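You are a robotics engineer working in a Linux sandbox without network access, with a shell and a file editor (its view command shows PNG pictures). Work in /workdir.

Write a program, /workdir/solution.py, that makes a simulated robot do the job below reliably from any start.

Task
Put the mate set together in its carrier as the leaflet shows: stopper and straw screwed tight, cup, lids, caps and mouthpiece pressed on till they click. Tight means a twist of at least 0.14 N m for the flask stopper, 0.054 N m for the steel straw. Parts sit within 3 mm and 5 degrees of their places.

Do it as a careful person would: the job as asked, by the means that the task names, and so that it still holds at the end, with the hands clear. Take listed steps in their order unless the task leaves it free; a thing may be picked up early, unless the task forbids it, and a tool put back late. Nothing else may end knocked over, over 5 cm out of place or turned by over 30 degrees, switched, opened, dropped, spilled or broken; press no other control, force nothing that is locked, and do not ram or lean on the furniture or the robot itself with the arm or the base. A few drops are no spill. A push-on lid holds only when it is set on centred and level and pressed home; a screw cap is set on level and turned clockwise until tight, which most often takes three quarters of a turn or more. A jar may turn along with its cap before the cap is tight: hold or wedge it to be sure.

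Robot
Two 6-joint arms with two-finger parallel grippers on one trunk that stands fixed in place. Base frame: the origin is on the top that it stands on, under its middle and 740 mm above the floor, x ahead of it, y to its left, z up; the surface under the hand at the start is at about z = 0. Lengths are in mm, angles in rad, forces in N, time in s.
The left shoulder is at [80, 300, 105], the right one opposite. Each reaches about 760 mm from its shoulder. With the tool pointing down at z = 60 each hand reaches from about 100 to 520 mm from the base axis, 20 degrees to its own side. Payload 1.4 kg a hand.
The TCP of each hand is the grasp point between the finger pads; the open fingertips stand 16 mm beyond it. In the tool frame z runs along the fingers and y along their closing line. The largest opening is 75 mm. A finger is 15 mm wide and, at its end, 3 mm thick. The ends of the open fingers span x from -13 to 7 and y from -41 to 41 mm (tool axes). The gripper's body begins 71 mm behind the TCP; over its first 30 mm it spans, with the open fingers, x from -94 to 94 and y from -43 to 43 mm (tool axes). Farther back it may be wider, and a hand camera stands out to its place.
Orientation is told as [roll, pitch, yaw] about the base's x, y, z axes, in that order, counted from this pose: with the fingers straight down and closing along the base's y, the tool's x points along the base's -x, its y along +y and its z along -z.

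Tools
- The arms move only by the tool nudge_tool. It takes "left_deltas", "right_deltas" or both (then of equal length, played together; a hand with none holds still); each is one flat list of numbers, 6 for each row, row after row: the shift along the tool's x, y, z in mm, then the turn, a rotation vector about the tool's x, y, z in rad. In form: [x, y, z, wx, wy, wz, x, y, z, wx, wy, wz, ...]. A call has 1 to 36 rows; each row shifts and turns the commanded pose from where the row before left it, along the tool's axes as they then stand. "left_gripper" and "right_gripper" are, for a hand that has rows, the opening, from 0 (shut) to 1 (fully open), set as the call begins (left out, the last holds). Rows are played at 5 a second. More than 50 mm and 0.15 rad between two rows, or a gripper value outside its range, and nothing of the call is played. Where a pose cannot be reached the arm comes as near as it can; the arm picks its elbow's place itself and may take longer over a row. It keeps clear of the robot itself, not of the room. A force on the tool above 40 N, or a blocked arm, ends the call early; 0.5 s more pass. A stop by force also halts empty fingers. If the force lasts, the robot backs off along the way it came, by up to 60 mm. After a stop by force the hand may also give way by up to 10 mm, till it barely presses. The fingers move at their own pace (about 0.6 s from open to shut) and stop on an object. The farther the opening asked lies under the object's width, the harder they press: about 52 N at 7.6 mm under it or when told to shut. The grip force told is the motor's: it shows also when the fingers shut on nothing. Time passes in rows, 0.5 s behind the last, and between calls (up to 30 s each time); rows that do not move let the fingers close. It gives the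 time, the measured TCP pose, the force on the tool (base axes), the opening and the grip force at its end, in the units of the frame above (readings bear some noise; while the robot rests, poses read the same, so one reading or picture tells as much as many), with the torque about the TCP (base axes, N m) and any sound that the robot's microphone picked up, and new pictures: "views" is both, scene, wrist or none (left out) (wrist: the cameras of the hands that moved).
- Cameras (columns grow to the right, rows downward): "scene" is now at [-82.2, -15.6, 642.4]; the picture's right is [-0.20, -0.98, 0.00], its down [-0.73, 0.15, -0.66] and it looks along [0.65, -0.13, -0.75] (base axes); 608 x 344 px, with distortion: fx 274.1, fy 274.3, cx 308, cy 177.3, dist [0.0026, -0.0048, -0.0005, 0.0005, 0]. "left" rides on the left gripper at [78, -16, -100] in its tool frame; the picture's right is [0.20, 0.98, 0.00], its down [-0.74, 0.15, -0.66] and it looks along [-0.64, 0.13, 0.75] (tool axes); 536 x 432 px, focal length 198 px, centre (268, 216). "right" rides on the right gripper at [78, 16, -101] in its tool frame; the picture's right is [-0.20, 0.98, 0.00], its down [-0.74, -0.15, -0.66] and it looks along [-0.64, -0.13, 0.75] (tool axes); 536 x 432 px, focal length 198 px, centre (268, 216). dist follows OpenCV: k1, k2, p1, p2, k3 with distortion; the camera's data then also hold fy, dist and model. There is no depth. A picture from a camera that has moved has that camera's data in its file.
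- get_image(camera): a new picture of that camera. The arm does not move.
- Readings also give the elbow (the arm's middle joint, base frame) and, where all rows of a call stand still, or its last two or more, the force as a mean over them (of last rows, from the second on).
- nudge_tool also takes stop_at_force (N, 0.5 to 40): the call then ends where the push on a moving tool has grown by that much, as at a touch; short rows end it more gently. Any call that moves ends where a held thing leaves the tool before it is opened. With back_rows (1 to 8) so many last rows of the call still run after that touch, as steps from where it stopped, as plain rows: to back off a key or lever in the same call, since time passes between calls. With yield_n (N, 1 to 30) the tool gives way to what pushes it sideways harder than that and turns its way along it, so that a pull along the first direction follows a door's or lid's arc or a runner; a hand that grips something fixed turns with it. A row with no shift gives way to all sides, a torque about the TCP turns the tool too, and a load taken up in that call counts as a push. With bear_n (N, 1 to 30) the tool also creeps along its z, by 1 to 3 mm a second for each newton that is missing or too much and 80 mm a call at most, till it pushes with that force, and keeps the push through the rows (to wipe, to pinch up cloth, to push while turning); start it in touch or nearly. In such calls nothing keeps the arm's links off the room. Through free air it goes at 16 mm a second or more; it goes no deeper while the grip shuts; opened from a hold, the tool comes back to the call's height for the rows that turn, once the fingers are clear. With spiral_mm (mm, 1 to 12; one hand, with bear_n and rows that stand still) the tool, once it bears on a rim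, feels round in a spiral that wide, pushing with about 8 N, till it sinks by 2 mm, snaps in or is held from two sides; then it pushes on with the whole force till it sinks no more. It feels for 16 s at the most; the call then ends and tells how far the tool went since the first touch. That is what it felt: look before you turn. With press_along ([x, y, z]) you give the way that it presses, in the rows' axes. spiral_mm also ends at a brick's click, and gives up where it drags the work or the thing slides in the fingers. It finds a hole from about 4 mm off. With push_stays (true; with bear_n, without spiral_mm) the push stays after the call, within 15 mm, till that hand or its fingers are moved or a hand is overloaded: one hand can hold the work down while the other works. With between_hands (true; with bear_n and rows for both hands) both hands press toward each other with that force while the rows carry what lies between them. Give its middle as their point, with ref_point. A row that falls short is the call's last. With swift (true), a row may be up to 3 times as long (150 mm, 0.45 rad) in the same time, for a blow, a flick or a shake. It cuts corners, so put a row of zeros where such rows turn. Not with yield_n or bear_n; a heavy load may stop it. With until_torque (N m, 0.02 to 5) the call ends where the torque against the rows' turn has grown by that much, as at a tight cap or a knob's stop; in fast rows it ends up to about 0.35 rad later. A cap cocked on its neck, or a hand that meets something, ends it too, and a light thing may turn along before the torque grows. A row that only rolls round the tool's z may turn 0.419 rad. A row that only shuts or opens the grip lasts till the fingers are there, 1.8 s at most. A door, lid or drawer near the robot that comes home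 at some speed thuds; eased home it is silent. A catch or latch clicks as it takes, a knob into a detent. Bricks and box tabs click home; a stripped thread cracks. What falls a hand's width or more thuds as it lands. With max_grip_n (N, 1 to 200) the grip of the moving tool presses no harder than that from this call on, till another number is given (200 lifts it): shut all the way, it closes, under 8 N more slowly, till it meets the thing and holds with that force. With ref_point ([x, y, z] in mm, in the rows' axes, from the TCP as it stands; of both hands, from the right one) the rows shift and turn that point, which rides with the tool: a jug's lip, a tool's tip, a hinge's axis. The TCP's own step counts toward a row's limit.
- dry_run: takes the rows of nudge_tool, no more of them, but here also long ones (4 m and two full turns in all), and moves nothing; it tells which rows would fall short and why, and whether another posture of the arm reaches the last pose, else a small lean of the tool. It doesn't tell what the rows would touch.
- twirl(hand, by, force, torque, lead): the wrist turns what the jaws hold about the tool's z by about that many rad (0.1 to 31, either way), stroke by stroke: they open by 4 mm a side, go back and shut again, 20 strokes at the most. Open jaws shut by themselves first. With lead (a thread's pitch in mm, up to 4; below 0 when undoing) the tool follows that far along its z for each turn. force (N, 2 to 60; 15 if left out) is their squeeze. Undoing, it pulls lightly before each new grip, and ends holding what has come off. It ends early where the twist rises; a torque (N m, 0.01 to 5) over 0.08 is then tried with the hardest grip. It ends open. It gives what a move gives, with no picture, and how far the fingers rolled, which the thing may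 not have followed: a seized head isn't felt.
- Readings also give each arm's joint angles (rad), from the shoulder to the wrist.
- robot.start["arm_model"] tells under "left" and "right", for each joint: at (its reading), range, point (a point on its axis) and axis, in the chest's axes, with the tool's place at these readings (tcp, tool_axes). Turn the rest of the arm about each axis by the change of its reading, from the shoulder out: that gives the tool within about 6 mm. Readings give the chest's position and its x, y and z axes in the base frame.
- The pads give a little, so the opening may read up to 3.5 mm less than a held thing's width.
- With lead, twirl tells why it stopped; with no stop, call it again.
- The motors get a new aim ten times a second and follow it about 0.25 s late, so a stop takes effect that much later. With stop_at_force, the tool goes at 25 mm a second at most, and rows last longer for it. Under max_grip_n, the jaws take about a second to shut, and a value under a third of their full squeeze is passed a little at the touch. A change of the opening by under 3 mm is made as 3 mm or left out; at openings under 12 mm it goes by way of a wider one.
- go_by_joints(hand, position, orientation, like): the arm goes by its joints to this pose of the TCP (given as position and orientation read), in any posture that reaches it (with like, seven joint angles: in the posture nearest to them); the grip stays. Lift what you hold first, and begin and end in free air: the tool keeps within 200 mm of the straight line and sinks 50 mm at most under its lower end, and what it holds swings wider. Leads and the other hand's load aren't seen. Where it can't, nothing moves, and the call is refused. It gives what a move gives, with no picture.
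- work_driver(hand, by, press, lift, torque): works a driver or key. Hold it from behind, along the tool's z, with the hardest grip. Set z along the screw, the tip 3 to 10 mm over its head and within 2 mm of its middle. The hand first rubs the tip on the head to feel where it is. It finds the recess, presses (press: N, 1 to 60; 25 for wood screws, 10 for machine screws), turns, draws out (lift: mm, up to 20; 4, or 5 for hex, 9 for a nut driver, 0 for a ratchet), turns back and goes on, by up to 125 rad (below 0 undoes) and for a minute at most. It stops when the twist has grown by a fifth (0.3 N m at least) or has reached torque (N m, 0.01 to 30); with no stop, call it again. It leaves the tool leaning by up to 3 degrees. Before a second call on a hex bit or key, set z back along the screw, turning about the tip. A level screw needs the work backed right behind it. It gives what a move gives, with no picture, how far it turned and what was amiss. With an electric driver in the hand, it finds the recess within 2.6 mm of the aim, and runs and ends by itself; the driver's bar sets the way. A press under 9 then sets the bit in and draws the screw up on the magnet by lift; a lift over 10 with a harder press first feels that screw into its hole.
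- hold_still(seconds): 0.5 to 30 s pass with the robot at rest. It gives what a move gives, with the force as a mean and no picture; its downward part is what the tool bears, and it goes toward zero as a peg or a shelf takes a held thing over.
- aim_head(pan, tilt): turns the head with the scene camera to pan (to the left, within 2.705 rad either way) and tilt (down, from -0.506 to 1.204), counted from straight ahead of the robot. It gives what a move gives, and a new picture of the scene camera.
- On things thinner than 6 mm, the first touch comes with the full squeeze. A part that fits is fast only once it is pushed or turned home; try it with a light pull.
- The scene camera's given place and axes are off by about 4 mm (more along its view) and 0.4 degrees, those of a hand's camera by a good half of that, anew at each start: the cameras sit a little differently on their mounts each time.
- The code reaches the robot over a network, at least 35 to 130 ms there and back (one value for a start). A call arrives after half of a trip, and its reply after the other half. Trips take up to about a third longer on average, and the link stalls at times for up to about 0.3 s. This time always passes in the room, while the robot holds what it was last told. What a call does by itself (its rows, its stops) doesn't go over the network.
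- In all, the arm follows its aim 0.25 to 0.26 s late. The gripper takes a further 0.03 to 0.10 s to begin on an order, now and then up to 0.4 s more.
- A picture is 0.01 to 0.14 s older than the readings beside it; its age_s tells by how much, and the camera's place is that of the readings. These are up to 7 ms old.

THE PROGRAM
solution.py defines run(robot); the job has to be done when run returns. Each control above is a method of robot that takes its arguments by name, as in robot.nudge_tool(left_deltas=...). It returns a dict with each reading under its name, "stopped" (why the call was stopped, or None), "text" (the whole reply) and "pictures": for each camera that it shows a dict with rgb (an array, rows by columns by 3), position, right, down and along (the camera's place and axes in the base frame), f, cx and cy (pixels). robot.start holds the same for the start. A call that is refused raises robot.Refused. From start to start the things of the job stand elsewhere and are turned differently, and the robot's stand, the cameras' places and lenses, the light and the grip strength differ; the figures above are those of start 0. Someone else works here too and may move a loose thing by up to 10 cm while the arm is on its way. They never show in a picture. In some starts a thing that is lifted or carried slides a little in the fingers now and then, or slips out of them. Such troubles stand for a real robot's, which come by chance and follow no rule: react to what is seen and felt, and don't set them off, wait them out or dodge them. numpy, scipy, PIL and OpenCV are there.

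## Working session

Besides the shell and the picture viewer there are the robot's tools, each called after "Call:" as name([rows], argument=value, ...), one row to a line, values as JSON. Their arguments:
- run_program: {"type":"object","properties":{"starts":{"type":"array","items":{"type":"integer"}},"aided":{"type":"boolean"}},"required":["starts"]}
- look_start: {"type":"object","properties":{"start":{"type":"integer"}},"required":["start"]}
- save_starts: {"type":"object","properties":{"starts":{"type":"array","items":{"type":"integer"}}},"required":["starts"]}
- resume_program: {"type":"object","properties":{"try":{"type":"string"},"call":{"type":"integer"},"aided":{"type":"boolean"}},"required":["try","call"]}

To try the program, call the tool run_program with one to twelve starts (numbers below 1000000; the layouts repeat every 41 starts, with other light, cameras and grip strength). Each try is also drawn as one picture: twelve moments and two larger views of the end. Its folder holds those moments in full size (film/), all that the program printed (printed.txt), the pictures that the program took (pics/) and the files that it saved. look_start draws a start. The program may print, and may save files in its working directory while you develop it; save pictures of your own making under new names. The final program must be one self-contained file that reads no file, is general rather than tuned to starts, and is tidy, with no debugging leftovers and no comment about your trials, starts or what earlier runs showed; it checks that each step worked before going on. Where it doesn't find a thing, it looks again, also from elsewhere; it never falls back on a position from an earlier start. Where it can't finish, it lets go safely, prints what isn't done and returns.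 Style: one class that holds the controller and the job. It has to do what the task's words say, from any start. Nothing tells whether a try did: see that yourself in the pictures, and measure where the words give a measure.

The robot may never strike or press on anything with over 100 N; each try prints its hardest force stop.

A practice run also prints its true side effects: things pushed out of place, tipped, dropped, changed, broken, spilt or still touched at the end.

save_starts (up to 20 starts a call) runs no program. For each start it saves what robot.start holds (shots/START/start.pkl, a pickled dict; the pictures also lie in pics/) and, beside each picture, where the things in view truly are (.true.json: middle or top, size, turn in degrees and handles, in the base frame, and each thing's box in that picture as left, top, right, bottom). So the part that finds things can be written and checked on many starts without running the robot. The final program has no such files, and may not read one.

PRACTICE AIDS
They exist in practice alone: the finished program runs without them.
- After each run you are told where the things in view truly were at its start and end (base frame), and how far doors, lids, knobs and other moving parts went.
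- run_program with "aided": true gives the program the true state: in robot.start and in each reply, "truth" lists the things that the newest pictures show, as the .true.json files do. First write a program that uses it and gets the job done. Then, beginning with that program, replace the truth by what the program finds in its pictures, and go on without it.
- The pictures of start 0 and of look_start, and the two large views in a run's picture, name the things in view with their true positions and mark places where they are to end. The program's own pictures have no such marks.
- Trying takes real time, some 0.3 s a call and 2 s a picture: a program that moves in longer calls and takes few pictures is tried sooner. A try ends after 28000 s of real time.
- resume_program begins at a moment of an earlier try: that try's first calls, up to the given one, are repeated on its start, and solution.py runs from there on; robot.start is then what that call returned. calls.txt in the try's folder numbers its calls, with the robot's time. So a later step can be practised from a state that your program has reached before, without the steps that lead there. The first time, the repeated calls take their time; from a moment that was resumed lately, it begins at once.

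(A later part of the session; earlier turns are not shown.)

```bash
cd /workdir; cat src/10_geometry.py src/20_shapes.py src/22_parts.py
```

```text
"""Puts the mate set together in its carrier, in the order of the leaflet.

One Kalman filter holds the errors of both arms, of the three cameras and the places of all things.  It is fed by
fitting the known shapes of the things to the edges in the pictures.  Hand poses are (x, y, z, yaw, tilt) in the
corrected base frame; lengths are in mm and angles in rad.
"""
import copy
import re
from types import SimpleNamespace

import cv2
import numpy as np
from scipy.linalg import block_diag
from scipy.spatial import ConvexHull
from scipy.spatial.transform import Rotation

DEG = np.pi / 180
UP = np.array([0.0, 0.0, 1.0])
CIRCLE = np.array([[np.cos(angle), np.sin(angle), 0] for angle in np.arange(12) * np.pi / 6])


# ---------------------------------------------------------------------------------------------------------- geometry

def unit(v):
    return v / (np.linalg.norm(v, axis=-1, keepdims=True) + 1e-12)


def spin(axis, angle):
    """Rotation matrices about the x (0), y (1) or z (2) axis."""
    i, j = (axis + 1) % 3, (axis + 2) % 3
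    m = np.zeros(np.shape(angle) + (3, 3))
    m[..., axis, axis] = 1
    m[..., i, i] = m[..., j, j] = np.cos(angle)
    m[..., j, i] = np.sin(angle)
    m[..., i, j] = -m[..., j, i]
    return m


def frame(position=(0, 0, 0), axes=None):
    """4 x 4 frames from positions and rotation matrices."""
    position = np.asarray(position, float)
    t = np.zeros(position.shape[:-1] + (4, 4))
    t[..., :3, :3] = np.eye(3) if axes is None else axes
    t[..., :3, 3] = position
    t[..., 3, 3] = 1
    return t


def standing(x, y, yaw=0.0):
    return frame([x, y, 0], spin(2, yaw))


def displaced(step):
    """The frames of shifts followed by rotation vectors."""
    return frame(step[..., :3], Rotation.from_rotvec(step[..., 3:]).as_matrix())


def rotation_vector(axes):
    return Rotation.from_matrix(axes).as_rotvec()


def to_world(t, points):
    return np.asarray(points, float) @ t[:3, :3].T + t[:3, 3]


def to_local(t, points):
    return (np.asarray(points, float) - t[:3, 3]) @ t[:3, :3]


def heading(t):
    return np.arctan2(t[1, 0], t[0, 0])


def bearing_of(place):
    return float(np.arctan2(place[1], place[0]))


def wrapped(angle, period=2 * np.pi):
    return (angle + period / 2) % period - period / 2


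def squared_up(axes):
    u, _, v = np.linalg.svd(axes)
    return u @ v


def corners(low, high):
    return np.array([[x, y, z] for x in (low[0], high[0]) for y in (low[1], high[1]) for z in (low[2], high[2])], float)


# --------------------------------------------------------------------------------------------------------- the robot

HANDS = {"left": 1, "right": -1}
OTHER = {"left": "right", "right": "left"}
FINGERS_DOWN = np.diag([-1.0, 1.0, -1.0])
UPPER_ARM, FOREARM, CRANK = 264.0, np.hypot(245, 60), np.arctan2(60, 245)
WRIST_LINK, TOOL_OFFSET = 74.0, np.array([44.0, 0.0, 166.3])
JOINT_LOW = np.array([-2.0, -1.536, 0.35, -1.536, -1.536, -2.059])
JOINT_HIGH = np.array([2.0, 2.059, 3.054, 1.536, 1.536, 2.059])
STIFFNESS = np.array([80, 80, 80, 10, 10, 10]) * 1000.0
BACKLASH = np.array([0.008, 0.02, 0.02, 0.018, 0.012, 0.01])
WIDEST = 75.0
MOUNTS = {hand: frame([78, -16 * side, -100.5], squared_up(np.array(
    [[0.202 * side, 0.979, 0], [-0.739, 0.152 * side, -0.657], [-0.643, 0.133 * side, 0.754]]).T))
    for hand, side in HANDS.items()}


def arm_base(hand):
    return np.array([60.0, 299.9 * HANDS[hand], 105.0])


def sided(hand, poses):
    """Poses that are given for the left hand, for either hand."""
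    return poses * [1, HANDS[hand], 1, HANDS[hand], 1]


def tool_frame(pose):
    """Tool frames of poses (x, y, z, yaw, tilt); the tilt swings the fingers from straight down toward the yaw."""
    pose = np.asarray(pose, float)
    return frame(pose[..., :3], spin(2, pose[..., 3]) @ spin(1, -pose[..., 4]) @ FINGERS_DOWN)


def pose_of(t):
    yaw = np.arctan2(-t[0, 1], t[1, 1])
    along = t[0, 2] * np.cos(yaw) + t[1, 2] * np.sin(yaw)
    return np.r_[t[:3, 3], yaw, np.arctan2(along, -t[2, 2])]


def link_frames(hand, q):
    """Frames of the upper arm, the forearm, the wrist and the tool at the joint angles q."""
    swing = spin(2, q[..., 0])
    pitch = np.cumsum(q[..., 1:4], axis=-1)
    upper, fore, wrist = (swing @ spin(1, pitch[..., k]) for k in range(3))
    shoulder = arm_base(hand) + 20 * swing[..., 0]
    elbow = shoulder + UPPER_ARM * upper[..., 2]
    knuckle = elbow + fore @ [-60, 0, 245] + WRIST_LINK * wrist[..., 2]
    tool = wrist @ spin(0, q[..., 4]) @ spin(2, q[..., 5])
    return frame(shoulder, upper), frame(elbow, fore), frame(knuckle, wrist), frame(knuckle + tool @ TOOL_OFFSET, tool)


def joint_angles(hand, t):
    """Joint angles for tool frames; beyond the arm's reach the elbow comes out stretched past its limit."""
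    knuckle = t[..., :3, 3] - t[..., :3, :3] @ TOOL_OFFSET - arm_base(hand)
    swing = np.arctan2(knuckle[..., 1], knuckle[..., 0])
    m = spin(2, -swing) @ t[..., :3, :3]
    pitch = np.arctan2(m[..., 0, 2], m[..., 2, 2]) % (2 * np.pi)
    out = np.hypot(knuckle[..., 0], knuckle[..., 1]) - 20 - WRIST_LINK * np.sin(pitch)
    up = knuckle[..., 2] - WRIST_LINK * np.cos(pitch)
    bend = np.arccos(np.clip((out ** 2 + up ** 2 - UPPER_ARM ** 2 - FOREARM ** 2) / (2 * UPPER_ARM * FOREARM), -1, 1))
    lift = np.arctan2(out, up) - np.arctan2(FOREARM * np.sin(bend), UPPER_ARM + FOREARM * np.cos(bend))
    return np.stack([swing, lift, bend + CRANK, pitch - lift - bend - CRANK, -np.arcsin(np.clip(m[..., 1, 2], -1, 1)),
                     np.arctan2(m[..., 1, 0], m[..., 1, 1])], -1)


def deflections(hand, q):
    """How far the command must lie from the joint angles q for each newton that the TCP pushes down."""
    heights = link_frames(hand, q[..., None, :] + 1e-4 * np.eye(7, 6))[3][..., 2, 3]
    return (heights[..., 6:] - heights[..., :6]) / 1e-4 / STIFFNESS


def gravity_loads(q):
    """The share of a typical load that each joint bears at the joint angles q."""
    pitch = np.cumsum(q[..., 1:4], axis=-1)
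    wrist, elbow = np.sin(pitch[..., 2]), np.sin(pitch[..., 1] - CRANK)
    none = np.zeros_like(wrist)
    return np.stack([none, 1.6 * np.sin(pitch[..., 0]) + elbow + 0.2 * wrist - 1.5, elbow + 0.2 * wrist - 1,
                     wrist - 0.4, np.tanh(8 * np.sin(q[..., 4])), none], -1)


def chain_of_balls(start, end, radius, count):
    return np.c_[np.linspace(start, end, count), np.full(count, radius)]


ARM_BALLS = (
    chain_of_balls([0, 0, 70], [0, 0, UPPER_ARM], 42, 6),
    np.r_[chain_of_balls([-25, 0, -5], [-60, 0, 0], 44, 2), chain_of_balls([-60, 0, 45], [-60, 0, 245], 36, 7)],
    np.r_[chain_of_balls([-70, 0, 0], [0, 0, 0], 37, 3), chain_of_balls([-25, 0, -40], [0, 0, -40], 34, 2)])
FINGER_BALLS = np.array([
    [6, 1.5, 12, 2.5], [0, 1.5, 14, 2.5], [-8, 1.5, 9, 2.5], [6, 2, 3, 3], [-4, 2, 2, 3], [-16, 2, -1, 3],
    [5, 3, -6, 3.5], [-8, 2.5, -8, 3.5], [-21, 2.5, -10, 3.5], [4, 4, -15, 4.5], [-11, 4, -17, 4.5], [-27, 4, -19, 4.5],
    [3, 6, -25, 6.5], [-13, 6, -27, 6.5], [-32, 6, -29, 6.5], [1, 9, -37, 9], [-18, 9, -39, 9], [-38, 9, -41, 9],
    [-1, 12, -54, 12.5], [-20, 12, -56, 12.5], [-38, 12, -58, 12.5], [-56, 12, -62, 12.5], [2, 17, -69, 9],
    [-70, 17, -70, 10], [-85, 17, -74, 10]], float)
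PALM_BALLS = np.array([[x, y, -78, 14] for x in (-4, -23, -43, -63, -82) for y in (-38, -19, 0, 19, 38)]
                      + [[-44, 0, -108, 33], [-44, 0, -138, 33]], float)
FINGER_BLOCKS = (
    np.array([[9, 0, 13], [0, 0, 17], [-9, 0, 11], [-20, 0, -2], [9, 2, 13], [0, 3, 17], [9, 7.5, -13], [9, 0, -13],
              [-27, 4, -13], [-27, 0, -13]], float),
    np.array([[9, 7.5, -13], [9, 0, -13], [-27, 4, -13], [-27, 0, -13], [10, 24, -54], [10, 3, -56], [10, 24, -72],
              [10, 3, -72], [-68, 0, -72], [-68, 24, -72], [-46, 0, -37]], float))


def hand_blocks(hand, opening):
    """Convex blocks that make up the gripper, in the tool frame."""
    half = opening / 2
    fingers = [(block + [0, half, 0]) * [1, side, 1] for block in FINGER_BLOCKS for side in (1, -1)]
    palm = [corners([-88, -52, -88], [-10, 44, -65]), corners([-40, -24 - half, -77], [8, 36 - half, -64]),
            corners([-92, half - 36, -77], [-40, 24 + half, -64]), corners([-75, -36, -166], [-12, 32, -86])]
    return fingers + [block * [1, -HANDS[hand], 1] for block in palm]


def hand_balls(hand, opening):
    """Balls (x, y, z, radius) that cover the gripper and its camera, in the tool frame."""
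    finger = FINGER_BALLS + [0, opening / 2, 0, 0]
    lens = MOUNTS[hand][:3, 3] - 10 * MOUNTS[hand][:3, 2]
    return np.r_[finger, finger * [1, -1, 1, 1], PALM_BALLS, chain_of_balls([-10, 0, -132], lens, 9, 6), [np.r_[lens, 22]]]


def prism(x, y, top, radius=0.0, length=0.0, width=0.0, yaw=0.0, foot=-1000.0):
    """An upright obstacle whose plan is a rectangle of these half sides, grown by the radius."""
    return [x, y, np.cos(yaw), np.sin(yaw), length, width, radius, foot, top]


def prism_gaps(centres, radii, girths, prisms, enough):
    """Gaps, up to enough, between balls and the nearest prism; a girth sweeps a ball round a level circle."""
    points = centres.reshape(-1, 3)
    radii, girths = (np.broadcast_to(v, centres.shape[:-1]).ravel() for v in (radii, girths))
    gaps = np.full(len(points), enough, float)
    prisms = np.reshape(prisms, (-1, 9))
    reach = radii + girths + enough
    low, high = points.T - reach, points.T + reach
    span = np.hypot(prisms[:, 4], prisms[:, 5]) + prisms[:, 6]
    first, last = np.c_[prisms[:, :2] - span[:, None], prisms[:, 7]], np.c_[prisms[:, :2] + span[:, None], prisms[:, 8]]
    for k in np.flatnonzero((first < high.max(1)).all(1) & (last > low.min(1)).all(1)):
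        near = np.flatnonzero((low[2] < last[k, 2]) & (low[1] < last[k, 1]) & (high[1] > first[k, 1])
                              & (low[0] < last[k, 0]) & (high[0] > first[k, 0]))
        if len(near):
            x, y, cos, sin, length, width, rounding, foot, top = prisms[k]
            dx, dy, z = (points[near] - [x, y, 0]).T
            along, across = np.abs(dx * cos + dy * sin) - length, np.abs(dy * cos - dx * sin) - width
            level = np.hypot(np.maximum(along, 0), np.maximum(across, 0)) + np.minimum(np.maximum(along, across), 0)
            level, height = level - rounding - girths[near], np.maximum(z - top, foot - z)
            gap = np.hypot(np.maximum(level, 0), np.maximum(height, 0)) + np.minimum(np.maximum(level, height), 0)
            gaps[near] = np.minimum(gaps[near], gap - radii[near])
    return gaps.reshape(centres.shape[:-1])


BODY_BALLS = np.concatenate([chain_of_balls([0, 0, 10], [0, 0, 60], 56, 2), chain_of_balls([0, 0, 90], [-160, 0, 480], 28, 14)]
                            + [chain_of_balls([60, 300 * side, 20], [70, 300 * side, 125], 50, 4) for side in HANDS.values()])
PLAY = np.array([0.15, 0.15, 0.2, 0.2, 0.2, 0.15]) * DEG
FIXTURES = [prism(0, 0, 90, 56), prism(-5, 0, 700, 38)] + [
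    obstacle for side in HANDS.values() for obstacle in (prism(60, 300 * side, 160, 58), prism(60, 300 * side, 20, 0, 38, 102))]

# -------------------------------------------------------------------------------------------------------- the things

STUFFS = ("any", "steel", "mirror", "white", "black", "red", "green", "yellow", "blue", "olive", "brass", "teak", "pine", "edge", "speck")


def edge_samples(points, tangents, normals, inward, stuffs, marked):
    """Rows of point, tangent, normal and way into each of the two faces, their stuffs, and whether the crease shows."""
    columns = [points, tangents, normals[0], inward[0], normals[1], inward[1], [STUFFS.index(s) for s in stuffs], [marked]]
    return np.concatenate([np.broadcast_to(c, (len(points), np.shape(c)[-1])) for c in columns], 1)


def ring_samples(before, at, after, stuffs, centre=(0, 0, 0)):
    """Samples of the circle at a corner (radius, height) of an outline that has the material on its left."""
    angle = np.linspace(0, 2 * np.pi, int(14 + 0.9 * at[0]), endpoint=False) + at[1]
    out = np.c_[np.cos(angle), np.sin(angle), 0 * angle]
    first, second = unit(np.subtract(at, before)), unit(np.subtract(after, at))
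    return edge_samples(centre + at[0] * out + at[1] * UP, np.cross(UP, out),
                        [way[1] * out - way[0] * UP for way in (first, second)],
                        [way[0] * out + way[1] * UP for way in (-first, second)],
                        stuffs, first @ second < 0.3 or stuffs[0] != stuffs[1])


def block_samples(points, stuff, pitch):
    """Samples of the edges of the convex hull of the points."""
    hull = ConvexHull(points)
    samples = []
    for face, (triangle, neighbours) in enumerate(zip(hull.simplices, hull.neighbors)):
        for k, other in enumerate(neighbours):
            normals = hull.equations[[face, other], :3]
            if other > face and normals[0] @ normals[1] < 0.98:
                a, b = points[np.delete(triangle, k)]
                count = int(np.linalg.norm(b - a) / pitch) + 1
                inward = unit(normals * (normals[0] @ normals[1]) - normals[::-1])
                samples.append(edge_samples(a + (b - a) * (np.arange(count)[:, None] + 0.5) / count, unit(b - a), normals,
                                            inward, (stuff, stuff), normals[0] @ normals[1] < 0.3))
    return np.concatenate(samples)


def border_samples(path, normal, stuffs, pitch):
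    """Samples of a path on a face with this normal that has the first stuff on its left, the second on its right."""
    samples = []
    for a, b in zip(np.array(path[:-1], float), np.array(path[1:], float)):
        count, left = int(np.linalg.norm(b - a) / pitch), unit(np.cross(normal, b - a))
        points = a + (b - a) * (np.arange(count)[:, None] + 1) / (count + 1)
        samples.append(edge_samples(points, unit(b - a), [normal, normal], [left, -left], stuffs, True))
    return np.concatenate(samples)


def patch_samples(t, length, width, stuffs, pitch):
    """Samples of a rectangle of these half sides in the plane of the frame t, with the first stuff inside."""
    path = to_world(t, [[x * length, y * width, 0] for x, y in ((1, 1), (-1, 1), (-1, -1), (1, -1), (1, 1))])
    return border_samples(path, t[:3, 2], stuffs, pitch)


def planes_of(points):
    return np.unique(ConvexHull(points).equations.round(6), axis=0)


def shape(outline=(), blocks=(), stuff="any", marks=(), pitch=9.0, prisms=None, probe=None):
    """A thing made of a turned part, outlined by rows (radius, height, stuff from there on), and of convex blocks."""
    profile = np.array([row[:2] for row in outline], float).reshape(-1, 2)
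    samples = list(marks) + [ring_samples(a[:2], b[:2], c[:2], (a[2], b[2]))
                             for a, b, c in zip(outline, outline[1:], outline[2:]) if b[2] != "any" or c[0] > 0]
    solids = [planes_of(block) for block in blocks]
    for block in blocks:
        rows = block_samples(block, stuff, pitch)
        for planes in solids:
            for face in (6, 12):
                probes = rows[:, :3] + 0.3 * rows[:, face:face + 3] + rows[:, face + 3:face + 6]
                rows = rows[(probes @ planes[:, :3].T + planes[:, 3]).max(1) > 0]
        samples.append(rows)
    edges = np.concatenate(samples)
    radius, height = np.hypot(edges[:, 0], edges[:, 1]).max(), edges[:, 2].max()
    return SimpleNamespace(profile=profile, stuffs=[row[2] for row in outline[:-1]], blocks=blocks, solids=solids, edges=edges,
                           radius=radius, height=height, probe=probe, prisms=prisms or [prism(0, 0, height, radius)])


def plate(planes, outline):
    """The corners of an upright plate at these x, with an outline of rows (half width, height)."""
    return np.array([[x, side * y, z] for x in planes for side in (1, -1) for y, z in outline], float)


def tin(colour, radius, height, label, bore):
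    return shape([(0, 0, "steel"), (radius, 0, "steel"), (radius, 5.5, colour), (radius, label[0], "white"),
                  (radius, label[1], colour), (radius, height - 6, "steel"), (radius, height - 1.2, "steel"),
                  (radius - 1, height - 0.2, "steel"), (bore + 0.7, height - 0.2, "steel"), (bore, height - 1.2, "mirror"),
                  (bore, height - 20, "any"), (0, height - 20)], probe=(colour, (0, 0, 22), (0.7 * radius,) * 2, radius))


def lid(colour, radius, shoulder, spout):
    return shape([(0, 0, colour), (radius - 3.5, 0, colour), (radius - 3.5, 6, colour), (radius, 6, colour), (radius, 16.1, colour),
                  (shoulder, 28.1, colour), (spout, 28.1, colour), (spout, 39.2, colour), (spout - 1, 40.2, colour),
                  (spout - 2.1, 40.2, "any"), (spout - 2.1, 25, "any"), (0, 25)], probe=(colour, (0, 0, 16), (radius,) * 2, 0))


def cap(colour, radius):
    return shape([(0, 0, colour), (radius, 0, colour), (radius, 15.3, colour), (radius - 1.5, 16.8, colour), (0, 16.8)],
                 probe=(colour, (0, 0, 9), (radius,) * 2, 0))


def open_fingers(side):
    """The outline of the open fingers as their own camera sees it."""
    lines = [([[-4.3, -36.6, 12.9], [-28.3, -37.5, -14.1], [-43.3, -38.1, -33.1]], -1),
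             ([[7.7, -39.8, 9.9], [7.7, -43.9, -13.1], [8.7, -57.2, -48.1]], 1),
             ([[-4.3, 36.7, 12.9], [-28.3, 37.7, -14.1], [-43.3, 38.7, -33.1]], 1),
             ([[7.7, 40.1, 9.9], [7.7, 44.2, -13.1], [8.7, 57.8, -48.1]], -1)]
    marks = []
    for line, way in lines:
        line, inward = np.multiply(line, [1, -side, 1]), [0, -side * way, 0]
        marks += [edge_samples(np.linspace(a, b, 12)[1:-1], unit(b - a), [[1, 0, 0], [-1, 0, 0]], [inward] * 2, ["steel"] * 2, False)
                  for a, b in zip(line, line[1:])]
    return shape(marks=marks)


DECK, SLOT = 36.1, 146.5
POCKETS = {"flask": (-124.8, 30.1), "yerba tin": (-46.4, 28.0), "sugar tin": (24.1, 23.1), "mate cup": (92.6, 25.7)}
YAWS = {"carrier": (0, np.pi), "holder": (0, np.pi), "leaflet": (-2.1, -1.0)}
SHEET = frame([0, -94.5, 1], spin(0, 63.2 * DEG))
SHAPES = {
    "carrier": shape(
        blocks=[corners([-171, -47.8, 0], [171, 47.8, DECK])]
        + [plate((171 * end, 182 * end), [(47.8, 0), (47.8, 59), (36, 73)]) for end in (1, -1)],
        marks=[ring_samples((r + 1, DECK), (r, DECK), (r, 0), ("teak", "any"), (x, 0, 0)) for x, r in POCKETS.values()]
        + [patch_samples(frame([SLOT, 0, DECK]), 5.4, 12.4, ("any", "teak"), 3.5)],
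        stuff="teak", pitch=11, probe=("teak", (0, 0, 25), (190, 55), 0),
        prisms=[prism(0, 0, DECK, 0, 182, 48), prism(176.5, 0, 74, 0, 5.5, 48), prism(-176.5, 0, 74, 0, 5.5, 48)]),
    "leaflet": shape(
        blocks=[to_world(SHEET, corners([-210, 0, -2], [210, 295, 0]))], stuff="white", pitch=30, probe=("teak", (101, -73, 44), (95, 24), 0),
        marks=[patch_samples(SHEET @ frame([101, 48, 0]), 92, 24, ("teak", "white"), 9)],
        prisms=[prism(0, 0.25 * z, z + 30, 0, 210, 97 - 0.25 * z) for z in range(0, 260, 30)]),
    "holder": shape(
        blocks=[corners([-29.8, -74.4, 0], [29.8, 74.4, 29.6])], stuff="pine", probe=("pine", (0, 0, 18), (34, 80), 0),
        marks=[patch_samples(frame([0, 49.8, 29.6]), 5.8, 12.8, ("black", "pine"), 3)], prisms=[prism(0, 0, 30, 0, 30, 75)]),
    "flask": shape(
        [(0, 0, "steel"), (28.8, 0, "steel"), (28.8, 13.9, "red"), (28.8, 149.6, "steel"), (28.8, 155.8, "steel"),
         (22.4, 155.8, "steel"), (22.4, 182.8, "steel"), (20.4, 184.7, "steel"), (17, 184.7, "mirror"), (17, 150, "any"), (0, 150)],
        probe=("red", (0, 0, 70), (28, 28), 29)),
    "yerba tin": tin("green", 27, 99.5, (44, 76), 24),
    "sugar tin": tin("yellow", 22, 77.6, (34.6, 58.5), 19.6),
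    "mate cup": shape(
        [(0, 0, "olive"), (23.7, 0, "olive"), (23.8, 24, "olive"), (26.9, 36, "olive"), (28.3, 48, "olive"), (28.2, 60, "olive"),
         (26.2, 75.4, "steel"), (26.5, 85.4, "steel"), (24.5, 87.4, "steel"), (21.3, 87.4, "mirror"), (21.3, 30, "any"), (0, 30)],
        probe=("olive", (0, 0, 40), (26, 26), 27)),
    "green lid": lid("green", 26.9, 14.6, 9.45),
    "yellow lid": lid("yellow", 22, 12.1, 6.95),
    "stopper": shape(
        [(0, 0, "black"), (15.3, 0, "black"), (15.3, 13, "black"), (18.7, 13, "black"), (18.7, 26.5, "black"), (17.5, 30, "black"),
         (7.9, 30, "red"), (7.9, 30.6, "red"), (0, 30.6)], probe=("red", (0, 0, 30), (8, 8), 0)),
    "green cap": cap("green", 13.35),
    "yellow cap": cap("yellow", 11),
    "steel cup": shape([(0, 0, "black"), (29, 0, "black"), (29, 3.8, "steel"), (29, 48.2, "steel"), (26, 52.6, "mirror"), (0, 52.6)],
                       probe=("edge", (0, 0, 51), (27.5, 27.5), 0)),
    "filter": shape(
        [(0, 38, "steel"), (6.95, 38, "steel"), (6.95, 50.8, "steel"), (6.1, 51.6, "steel"), (4.05, 51.6, "black"), (4.05, 42, "any"), (0, 42)],
        blocks=[np.r_[plate((-3.2, 3.2), [(7.7, 0), (11.3, 4.9), (11.3, 29.5), (6, 38)]),
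                      plate((-4.2, 4.2), [(7.2, 1), (10.3, 5.2), (10.3, 29.2), (5.5, 37)])]],
        stuff="steel", pitch=4, probe=("speck", (0, 0, 51), (5, 5), 0)),
    "straw": shape(
        [(0, 0, "steel"), (3.95, 0, "steel"), (3.95, 65.3, "brass"), (7.2, 68.8, "brass"), (7.2, 86.9, "brass"), (3.95, 89.9, "steel"),
         (3.95, 111.7, "brass"), (5.9, 111.7, "brass"), (5.9, 114.8, "brass"), (3.95, 114.8, "steel"), (3.95, 126.5, "steel"),
         (3, 127.5, "steel"), (0, 127.5)], probe=("brass", (0, 0, 78), (7, 7), 7)),
    "mouthpiece": shape([(0, 0, "blue"), (6.75, 0, "blue"), (6.75, 16.1, "blue"), (5, 24, "steel"), (0, 24)],
                        probe=("blue", (0, 0, 12), (7, 7), 0)),
    **{hand: open_fingers(side) for hand, side in HANDS.items()}}
STORED = {"straw": frame([0, 0, 8]), "mouthpiece": frame([0, -50, 30])}
ALIKE = (("carrier",), ("flask",), ("leaflet",), ("holder",), ("mate cup",), ("yerba tin", "green lid", "green cap"),
         ("sugar tin", "yellow lid", "yellow cap"), ("stopper",), ("steel cup",), ("filter",), ("mouthpiece",))
LANDMARKS = [name for group in ALIKE[:-3] for name in group]
SURE, FOUND, SEEN, GONE = 0.72, 0.6, 0.3, 0.22
TOUR = np.array([[330, 200, 250, -0.6, 0.5], [330, 90, 250, -1.3, 0.55], [380, 260, 250, 0.35, 0.62], [290, 480, 250, 0.55, 0.5]])
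PARK = np.array([180, 670, 310, 1.25, 0.85])
TABLE = np.array([[x, y, 20] for x in range(130, 680, 60) for y in range(-690, 700, 60)], float)


def contours(form, eye):
    """The edge samples of a shape that face an eye, given in the shape's frame, with its turned part's silhouette."""
    samples = [form.edges]
    out = unit(eye * [1, 1, 0])
    for (r0, z0), (r1, z1), stuff in zip(form.profile, form.profile[1:], form.stuffs):
        cosine = (r0 + (eye[2] - z0) * (r1 - r0) / max(z1 - z0, 1e-6)) / max(np.hypot(*eye[:2]), 1e-6)
        count = int((z1 - z0) / (2.2 + form.height / 40) + 0.5)
        if count > 0 and abs(cosine) < 0.97:
            for side in (1, -1):
                radial = cosine * out + side * np.sqrt(1 - cosine ** 2) * np.cross(UP, out)
                line = (r1 - r0) * radial + (z1 - z0) * UP
                normal = unit((z1 - z0) * radial - (r1 - r0) * UP)
                points = r0 * radial + z0 * UP + line * (np.arange(count)[:, None] + 0.5) / count
                samples.append(edge_samples(points, unit(line), [normal + 0.2 * unit(eye - points), normal - 0.2 * unit(eye - points)],
                                            [-normal, -normal], (stuff, stuff), False))
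    samples = np.concatenate(samples)
    sight = unit(eye - samples[:, :3])
    facing = np.c_[np.sum(samples[:, 6:9] * sight, 1), np.sum(samples[:, 12:15] * sight, 1)] > 0.02
    samples[:, 18:20] *= facing
    return samples[(facing[:, 0] != facing[:, 1]) | (facing.all(1) & (samples[:, 20] > 0))]


def behind_planes(planes, eye, points):
    """Whether the lines from the eye to the points pass through a convex block."""
    start = planes[:, :3] @ eye + planes[:, 3]
    rate = (points - eye) @ planes[:, :3].T + 1e-9
    share = -start / rate
    return np.where(rate < 0, share, 0).max(1).clip(0) < np.where(rate > 0, share, 1).min(1).clip(None, 1)


def behind_shape(form, eye, points):
    """Whether a shape hides the points from the eye; all in the shape's frame."""
    hidden = np.zeros(len(points), bool)
    for planes in form.solids:
        hidden |= behind_planes(planes, eye, points)
    if len(form.profile):
        (r0, z0), (r1, z1) = form.profile[:-1].T, form.profile[1:].T
        rise = np.where(z1 == z0, 1e-3, z1 - z0)
        ray = (points - eye)[:, :, None]
        radius, growth = r0 + (eye[2] - z0) * (r1 - r0) / rise, ray[:, 2] * (r1 - r0) / rise
        a = ray[:, 0] ** 2 + ray[:, 1] ** 2 - growth ** 2 + 1e-9
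        b = ray[:, 0] * eye[0] + ray[:, 1] * eye[1] - radius * growth
        root = b ** 2 - a * (eye[0] ** 2 + eye[1] ** 2 - radius ** 2)
        for sign in (1, -1):
            share = (sign * np.sqrt(np.abs(root)) - b) / a
            part = (eye[2] + share * ray[:, 2] - z0) / rise
            hidden |= ((root > 0) & (share > 0) & (share < 1) & (part >= 0) & (part <= 1)).any(1)
    return hidden


def part(base, height, depth, grip, squeeze, tilt, fit="loose", rest=0.0, twist=0.0, pitch=0.0, x=0.0, weight=0.0):
    """A part sits on its base at the height, after entering by the depth; unfastened, it rests higher.

    It is pinched at (height, width), best with the hand at this tilt.  A screwed one is tight at the twist.
    """
    return SimpleNamespace(base=base, seat=frame([x, 0, height]), depth=depth, grip=grip, squeeze=squeeze, tilt=tilt, fit=fit,
                           rest=rest, twist=twist, pitch=pitch, weight=weight)


def resting_place(base, seat, depth=0.0):
    return SimpleNamespace(base=base, seat=seat, depth=depth, rest=0.0)


def pinching(name, t, yaw, tilt):
    """The poses, at these yaws and tilts, that have the fingertips' pinch point on the axis of a part at the frame t."""
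    poses = np.stack(np.broadcast_arrays(*to_world(t, [0, 0, PARTS[name].grip[0]]), yaw, tilt), -1)
    poses[..., :3] -= PINCH * tool_frame(poses)[..., :3, 2]
    return poses


def pocketed(x, grip, squeeze, tilt, weight):
    return part("carrier", FLOOR, DECK - FLOOR, grip, squeeze, tilt, x=x, weight=weight)


FLOOR = 14.0
PARTS = {
    "sugar tin": pocketed(POCKETS["sugar tin"][0], (60, 44), 30, 0.3, 0.7),
    "yerba tin": pocketed(POCKETS["yerba tin"][0], (77, 54), 30, 0.35, 1.0),
    "flask": pocketed(POCKETS["flask"][0], (127, 57.6), 60, 0.6, 1.8),
    "filter": pocketed(SLOT, (45.5, 13.9), 25, 0.3, 0.0),
    "mate cup": pocketed(POCKETS["mate cup"][0], (49, 56.5), 40, 0.3, 1.0),
    "straw": part("filter", 44.2, 7.4, (75, 14.4), 35, 0.1, "screw", 3.4, 0.054, 1.1),
    "stopper": part("flask", 171.2, 13.5, (23.5, 37.4), 35, 0.5, "screw", 9.0, 0.14, 3.0),
    "yellow lid": part("sugar tin", 71.4, 6.2, (16.3, 44), 45, 0.2, "push", 1.0),
    "green lid": part("yerba tin", 93.3, 6.2, (16.3, 53.8), 45, 0.2, "push", 1.0),
    "steel cup": part("flask", 157.0, 27.7, (34, 58), 40, 0.5, "push", 1.0),
    "mouthpiece": part("straw", 114.8, 12.7, (11, 13.5), 35, 0.4, "push", 9.0),
    "yellow cap": part("yellow lid", 29.0, 11.2, (10.8, 22), 35, 0.2, "push", 1.0),
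    "green cap": part("green lid", 29.0, 11.2, (10.8, 26.7), 35, 0.2, "push", 1.0)}
STEPS = (("sugar tin", "yerba tin", "flask"), ("filter", "mate cup"), ("straw", "stopper"), ("yellow lid", "green lid"),
         ("steel cup",), ("mouthpiece", "yellow cap", "green cap"))
TILTS, SWINGS = np.arange(0, 1.35, 0.1), np.arange(-1.8, 1.81, 0.2)
SLIPS = ((0.6, 0.008, 0.0), (3, 0.012, 0.08), (3, 0.08, 0.16), (12, 0.012, 0.18), (12, 0.2, 0.28))
FIRMEST, PINCH, LIFT, CAUTION = 36.0, 11.0, 40.0, 6.0
```

```bash
cd /workdir; cat src/25_pictures.py src/30_state.py
```

```text
# ---------------------------------------------------------------------------------------------------------- pictures

GAMMA = 2.2


def ramp(value, start, end):
    return np.clip((value - start) / (end - start), 0, 1)


def stuff_odds(image, field):
    """For each stuff, how well each pixel's colour suits it; the table serves to balance the white."""
    image = image + 6
    light = image.sum(-1)
    pale = image[::3, ::3][light[::3, ::3] > np.median(light)]
    white = np.median(pale / pale.sum(-1, keepdims=True), 0) * np.median(pale.sum(-1)) / [1.05, 1, 0.91]
    hue, depth, value = cv2.split(cv2.cvtColor((image / white).astype(np.float32), cv2.COLOR_RGB2HSV))
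    hue = (hue + 30) % 360 - 30

    vivid = ramp(depth + 0.8 * value, 1.02, 1.14)

    def tint(low, high, soft):
        return ramp(hue, low - soft, low) * ramp(hue, high + soft, high)

    around = cv2.medianBlur((100 * value).clip(0, 255).astype(np.uint8), 15) / 100 + 0.01
    odds = {"edge": field[..., 0] + field[..., 2],
            "speck": cv2.dilate(ramp(value / around, 0.9, 0.55), np.ones((3, 3))),
            "white": ramp(depth, 0.45, 0.3) * ramp(value, 0.35, 0.5),
            "black": ramp(value, 0.55, 0.35) * ramp(depth * value, 0.2, 0.12),
            "red": tint(-5, 16, 4) * ramp(depth, 0.3, 0.5) * ramp(value, 0.2, 0.35),
            "green": tint(70, 130, 16) * ramp(depth, 0.12, 0.28),
            "yellow": tint(30 + 10 * np.minimum(depth, 0.6), 46, 2.5) * vivid * ramp(depth, 0.12, 0.22)
            * ramp(value + ramp(depth, 0.7, 0.9) * ramp(hue, 44, 40) / 4, 0.5, 0.75),
            "blue": tint(188, 210, 10) * ramp(depth, 0.1, 0.25) * ramp(value, 0.1, 0.35),
            "olive": tint(40, 55, 4) * ramp(depth, 0.3, 0.48) * ramp(value, 0.95, 0.75),
            "brass": tint(30, 46, 5) * ramp(depth, 0.35, 0.6),
            "teak": tint(10, 26, 4) * ramp(depth, 0.22, 0.42),
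            "pine": tint(28.5, 33, 3) * vivid * ramp(depth, 0.2, 0.35)}
    return {STUFFS.index(stuff): (255.4 * share).astype(np.uint8) for stuff, share in odds.items()}


def edge_field(image):
    """The products of the picture's gradients, which saturate at a clear edge."""
    dx, dy = (cv2.Sobel(image, cv2.CV_32F, *order, scale=1 / 8) for order in ((1, 0), (0, 1)))
    field = np.dstack([(dx * dx).sum(-1), (dx * dy).sum(-1), (dy * dy).sum(-1)])
    return field / (field[..., :1] + field[..., 2:] + (3 + 0.012 * image.sum(-1, keepdims=True)) ** 2)


def new_view(camera, picture):
    """A picture made ready for fitting; its mount is the camera's told place."""
    image = cv2.GaussianBlur(picture["rgb"].astype(np.float32), (0, 0), 0.6)
    light = cv2.GaussianBlur((picture["rgb"].astype(np.float32) / 255) ** GAMMA, (0, 0), 0.6)
    field = edge_field(image)
    told = frame(picture["position"], squared_up(np.array([picture[key] for key in ("right", "down", "along")]).T))
    return SimpleNamespace(
        camera=camera, mount=told, light=light, odds=stuff_odds(image, field), field=field,
        focal=np.array([picture["f"], picture.get("fy", picture["f"])]), centre=np.array([picture["cx"], picture["cy"]]) - 0.5,
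        warp=picture.get("dist"), spread={}, weight=1.0 if camera in HANDS else 0.5, size=np.array(image.shape[1::-1]))


def pixels(view, points):
    """Where points, given in the camera's frame, show in the picture."""
    flat = points[..., :2] / np.maximum(points[..., 2:], 1)
    if view.warp is not None:
        k1, k2, p1, p2 = view.warp[:4]
        squared = np.minimum(np.sum(flat ** 2, -1, keepdims=True), 3)
        flat = flat * (1 + squared * (k1 + k2 * squared) + 2 * flat @ [[p2], [p1]]) + squared * [p2, p1]
    return flat * view.focal + view.centre


def in_picture(view, points):
    at = pixels(view, points)
    return (points[..., 2] > 25) & (at > 4).all(-1) & (at < view.size - 5).all(-1)


def sampled(image, places):
    flat = places.reshape(-1, places.shape[-2], 2).astype(np.float32)
    values = [cv2.remap(image, flat[k:k + 30000], None, cv2.INTER_LINEAR, borderMode=cv2.BORDER_REPLICATE)
              for k in range(0, len(flat), 30000)]
    return np.concatenate(values).reshape(places.shape[:-1] + image.shape[2:]) / np.float32(255 if image.dtype == np.uint8 else 1)


def traced(view, samples, t, glare=0.0):
    """Edge samples of a thing at the frame t in the camera's frame, as they show in the picture.

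    Gives their pixels, normals, pixel shifts per shift and turn of the thing, the stuffs ahead and behind, and for
    these how well any colour suits them, since a top face may glare.
    """
    points = samples[:, :3]
    at = pixels(view, to_world(t, points))
    steps = [np.broadcast_to(axis, points.shape) for axis in np.eye(3)] + [np.cross(axis, points) for axis in np.eye(3)]
    rates = np.stack([(pixels(view, to_world(t, points + 0.001 * step)) - at) / 0.001 for step in steps], -1)
    normal = unit(np.einsum("nij,nj->ni", rates[..., :3], samples[:, 3:6]))[:, ::-1] * [1, -1]
    stuffs, pardon = np.zeros((len(points), 2), int), np.zeros((len(points), 2), np.float32)
    for face in (0, 1):
        behind = np.einsum("ni,nij,nj->n", normal, rates[..., :3], samples[:, 9 + 6 * face:12 + 6 * face]) < 0
        rows = np.arange(len(points)), behind.astype(int)
        stuffs[rows] = np.maximum(stuffs[rows], samples[:, 18 + face])
        pardon[rows] = np.maximum(pardon[rows], glare * (samples[:, 8 + 6 * face] > 0.9) * (samples[:, 18 + face] > 0))
    return SimpleNamespace(at=at, normal=normal, rates=rates, stuffs=stuffs, pardon=pardon)


def suiting(odds, trace, places, inset):
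    """How well the colours on both sides of edges at these places suit the trace, and how much they set them off."""
    suits, sets_off = np.ones(places.shape[:-1], np.float32), np.zeros(places.shape[:-1], np.float32)
    for side, sign in enumerate((1, -1)):
        for stuff in np.unique(trace.stuffs[:, side]):
            if stuff in odds:
                rows = trace.stuffs[:, side] == stuff
                inside, outside = (sampled(odds[stuff], places[..., rows, :] + way * inset * trace.normal[rows]) for way in (sign, -sign))
                suits[..., rows] *= np.maximum(0.15 + 0.85 * inside, trace.pardon[rows, side])
                sets_off[..., rows] += (inside - outside) * (trace.stuffs[rows, 1 - side] != stuff)
    return suits, sets_off


def blurred(view, trace, blur):
    """The edge field and the odds of the trace's stuffs, spread so that a rough place still scores."""
    blur = 1.35 ** round(np.log(blur) / np.log(1.35))
    if view.spread.get("blur") != blur:
        view.spread = {"blur": blur, "field": cv2.GaussianBlur(view.field, (0, 0), blur) * (1 + blur / 4)}
    for stuff in set(trace.stuffs.ravel()) & set(view.odds) - set(view.spread):
        view.spread[stuff] = cv2.GaussianBlur(view.odds[stuff], (0, 0), 0.6 * blur)
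    return view.spread["field"], view.spread


def edge_scores(field, odds, trace, places, inset):
    """How well the picture bears out each edge of a trace at these places."""
    x, y = trace.normal.T
    across = np.c_[x * x - 0.7 * y * y, 3.4 * x * y, y * y - 0.7 * x * x].astype(np.float32)
    suits, sets_off = suiting(odds, trace, places, inset)
    return np.einsum("...ni,ni->...n", sampled(field, places), across) * suits + 0.5 * sets_off


def rough_step(view, trace, spread, rng):
    """The shift and turn, likely under the covariance spread, that best lays a trace on the picture's edges."""
    values, vectors = np.linalg.eigh(spread)
    root = vectors * np.sqrt(np.maximum(values, 0))
    _, reach, axes = np.linalg.svd(np.einsum("ni,nij->nj", trace.normal, trace.rates) @ root, full_matrices=False)
    root, reach = root @ axes.T, reach / np.sqrt(len(trace.at)) + 1e-6
    blur, weight = max(reach[0] / 4, 1.0), 3 * min(len(trace.at), 40) ** 0.7
    tries = np.r_[np.zeros((1, 6)), 1.3 * rng.normal(size=(int(np.clip(150 * reach[0], 40, 1500)), 6))]
    for _ in range(int(np.log(blur) / np.log(1.35)) + 4):
        places = trace.at + np.einsum("nij,kj->kni", trace.rates, tries @ root.T)
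        score = weight * edge_scores(*blurred(view, trace, blur), trace, places, 0.8 + blur).mean(1) - 0.5 * (tries ** 2).sum(1)
        best = tries[np.argsort(-score)[:12]]
        tries = np.r_[best, np.repeat(best, 20, 0) + rng.normal(size=(240, 6)) * np.minimum(0.7 * blur / reach, 0.6)]
        blur = max(blur / 1.35, 0.8)
    return root @ best[0]


def nearest_edges(view, trace, reach):
    """Offsets along the normals to the best edges near a trace, and how far each can be trusted."""
    offsets = np.arange(-reach - 1, reach + 1.1, 0.5)
    places = trace.at + offsets[:, None, None] * trace.normal
    along = trace.normal[:, ::-1] * [1, -1]
    light = sum(sampled(view.light, places + k * along) for k in (-1, 0, 1)) / 3
    colours = 255 * light ** (1 / GAMMA)
    slope = np.linalg.norm(colours[2:] - colours[:-2], axis=-1)
    clear = slope ** 2 / (slope ** 2 + (3 + 0.012 * colours[1:-1].sum(-1)) ** 2)
    slope = np.linalg.norm(light[2:] - light[:-2], axis=-1) * 255
    suits, sets_off = suiting(view.odds, trace, places[2:-2], 1.5)
    before, peak, after = slope[:-2], slope[1:-1], slope[2:]
    trust = (peak >= before) & (peak > after)
    trust = trust * clear[1:-1] * suits * np.sqrt(peak / (slope.max(0) + 1e-6))
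    pick = np.argmax(trust * (1 + sets_off) * np.exp(-0.5 * (offsets[2:-2, None] / reach) ** 2), 0), np.arange(len(trace.at))
    bend = np.minimum(before - 2 * peak + after, -1e-6)[pick]
    return offsets[2:-2][pick[0]] + 0.25 * np.clip((before - after)[pick] / bend, -1, 1), trust[pick]


def behind_balls(centres, radii, eye, points):
    rays, centres = points - eye, centres - eye
    length = np.linalg.norm(rays, axis=1, keepdims=True)
    ahead = (rays / length) @ centres.T
    nearest = np.clip(ahead, 0, length)
    return (np.sum(centres ** 2, 1) - 2 * nearest * ahead + nearest ** 2 < radii ** 2).any(1)

class Setback(Exception):
    """A step did not work out."""


class MateSetJob:
    """The controller and the job."""

    def __init__(self, robot):
        self.robot = robot
        self.rng = np.random.default_rng(0)
        self.mean, self.cov, self.slots = np.zeros(0), np.zeros((0, 0)), {}
        self.things, self.missed, self.sounds, self.views, self.way_back = {}, set(), set(), [], None
        self.left, self.fastened, self.reason, self.caution = list(PARTS), set(), None, CAUTION
        self.joints, self.opening, self.aim, self.mounts = {}, {}, {}, {}
        self.lag = {hand: np.zeros(6) for hand in HANDS}
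        for hand in HANDS:
            self.add_unknowns((hand, "offset"), np.array([1.3, 1.2, 1.5, 2.0, 1.0, 2.5]) * DEG)
            self.add_unknowns((hand, "sag"), np.array([0, 0.25, 0.5, 0.6, 0.2, 0]) * DEG)
            self.add_unknowns((hand, "play"), PLAY)
            self.add_unknowns((hand, "base"), [7, 7, 7])
            self.add_unknowns((hand, "camera"), [1.7, 1.7, 2.9] + [0.18 * DEG] * 3)
        self.add_unknowns(("scene", "camera"), [4, 4, 7] + [0.45 * DEG] * 3)
        self.take_reading(robot.start)
        for hand in HANDS:
            self.aim[hand] = self.read_frame(hand)

    # ------------------------------------------------------------------------------------------------- the estimate

    def add_unknowns(self, key, spread):
        """Gives the filter unknowns with mean zero and this spread, in place of earlier ones under the same key."""
        if key not in self.slots:
            self.slots[key] = slice(len(self.mean), len(self.mean) + len(spread))
            self.mean, self.cov = np.pad(self.mean, (0, len(spread))), np.pad(self.cov, (0, len(spread)))
        slot = self.slots[key]
        self.mean[slot] = self.cov[slot, :] = self.cov[:, slot] = 0
        self.loosen(key, spread)

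    def loosen(self, key, spread):
        """Adds a spread, or a covariance, to that of some unknowns."""
        slot = self.slots[key]
        self.cov[slot, slot] += spread if np.ndim(spread) == 2 else np.diag(np.square(spread))

    def loosen_stack(self, name):
        """Allows for the part at the bottom of a stack having shifted or leaned in its pocket."""
        while name in PARTS and PARTS[name].base != "carrier":
            name = PARTS[name].base
        if name in PARTS:
            self.loosen(name, [0.5, 0.5, 0.3] + [0.02 if name == "filter" else 0.008] * 2 + [0])

    def slip_spread(self, name, slide, swing):
        """The covariance of a held part that may have slid and swung between the pads by about so much."""
        closing = self.where(self.things[name].parent)[:3, 1] @ self.where(name)[:3, :3]
        along, lever = np.outer(closing, closing), np.eye(6)
        lever[:3, 3:] = np.cross(np.eye(3), PARTS[name].grip[0] * UP)
        return lever @ block_diag(min(slide, SHAPES[name].height / 6) ** 2 * (np.eye(3) - 0.9 * along),
                                  swing ** 2 * (along + 0.05 * np.eye(3))) @ lever.T

    def unknowns(self, key, state=None):
        return (self.mean if state is None else state)[..., self.slots[key]]

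    def put(self, name, t, spread, parent=None):
        """Records that a thing is at the frame t and moves with the parent, a hand or another thing."""
        self.things[name] = SimpleNamespace(parent=parent, local=np.linalg.inv(self.where(parent)) @ t)
        self.add_unknowns(name, spread)
        self.missed.discard(name)

    def where(self, name, state=None):
        """The true frame of a hand or a thing."""
        if name is None:
            return np.eye(4)
        if name in HANDS:
            q = self.joints[name]
            t = link_frames(name, q + self.joint_errors(name, q, state))[3]
            t[..., :3, 3] += self.unknowns((name, "base"), state)
            return t
        thing = self.things[name]
        return self.where(thing.parent, state) @ thing.local @ displaced(self.unknowns(name, state))

    def joint_errors(self, hand, q, state=None):
        offset, sag, play = (self.unknowns((hand, key), state) for key in ("offset", "sag", "play"))
        return offset + play + sag * gravity_loads(q)

    def true_joints(self, hand, t):
        return joint_angles(hand, frame(-self.unknowns((hand, "base"))) @ t)

    def read_joints(self, hand, t):
        """The joint angles that read when the tool is truly at the frames t."""
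        q = self.true_joints(hand, t)
        return q - self.joint_errors(hand, q - self.joint_errors(hand, q))

    def command_for(self, hand, t, push=0.0):
        """The frames to command so that the tool truly comes to the frames t, and pushes down there."""
        q, load = self.read_joints(hand, t), self.held(hand)
        q = q + self.lag[hand] + (push - (PARTS[load].weight if load else 0)) * deflections(hand, q)
        return link_frames(hand, q.clip(JOINT_LOW + 0.006, JOINT_HIGH - 0.006))[3]

    def strength(self, hand, t):
        """How hard a hand can push down at the frames t before the command of a joint is out of its range."""
        q = self.read_joints(hand, t)
        rates = deflections(hand, q)
        return np.min((np.where(rates > 0, JOINT_HIGH - q, q - JOINT_LOW) - 0.02) / (np.abs(rates) + 1e-9), -1)

    def family(self, name):
        """A thing and all that moves with it."""
        return [name] + [member for child, thing in self.things.items() if thing.parent == name for member in self.family(child)]

    def held(self, hand):
        return next((name for name, thing in self.things.items() if thing.parent == hand), None)

    def read_frame(self, hand):
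        axes = Rotation.from_euler("xyz", self.reading[hand + "_orientation"]).as_matrix() @ FINGERS_DOWN
        return frame(self.reading[hand + "_position"], axes)

    def take_reading(self, reply):
        """Takes in a reply; the play of a joint is forgotten as the joint moves."""
        self.reading = reply
        self.sounds.update(re.findall("[a-z]+", reply.get("heard") or ""))
        for hand in HANDS:
            q = joint_angles(hand, self.read_frame(hand))
            kept = np.exp(-np.abs(q - self.joints.get(hand, q)).max() / 0.25)
            slot = self.slots[hand, "play"]
            self.mean[slot] *= kept
            self.cov[slot, :] *= kept
            self.cov[:, slot] *= kept
            self.loosen((hand, "play"), PLAY * np.sqrt(1 - kept ** 2))
            self.joints[hand], self.opening[hand] = q, reply[hand + "_opening"]
        return reply
```

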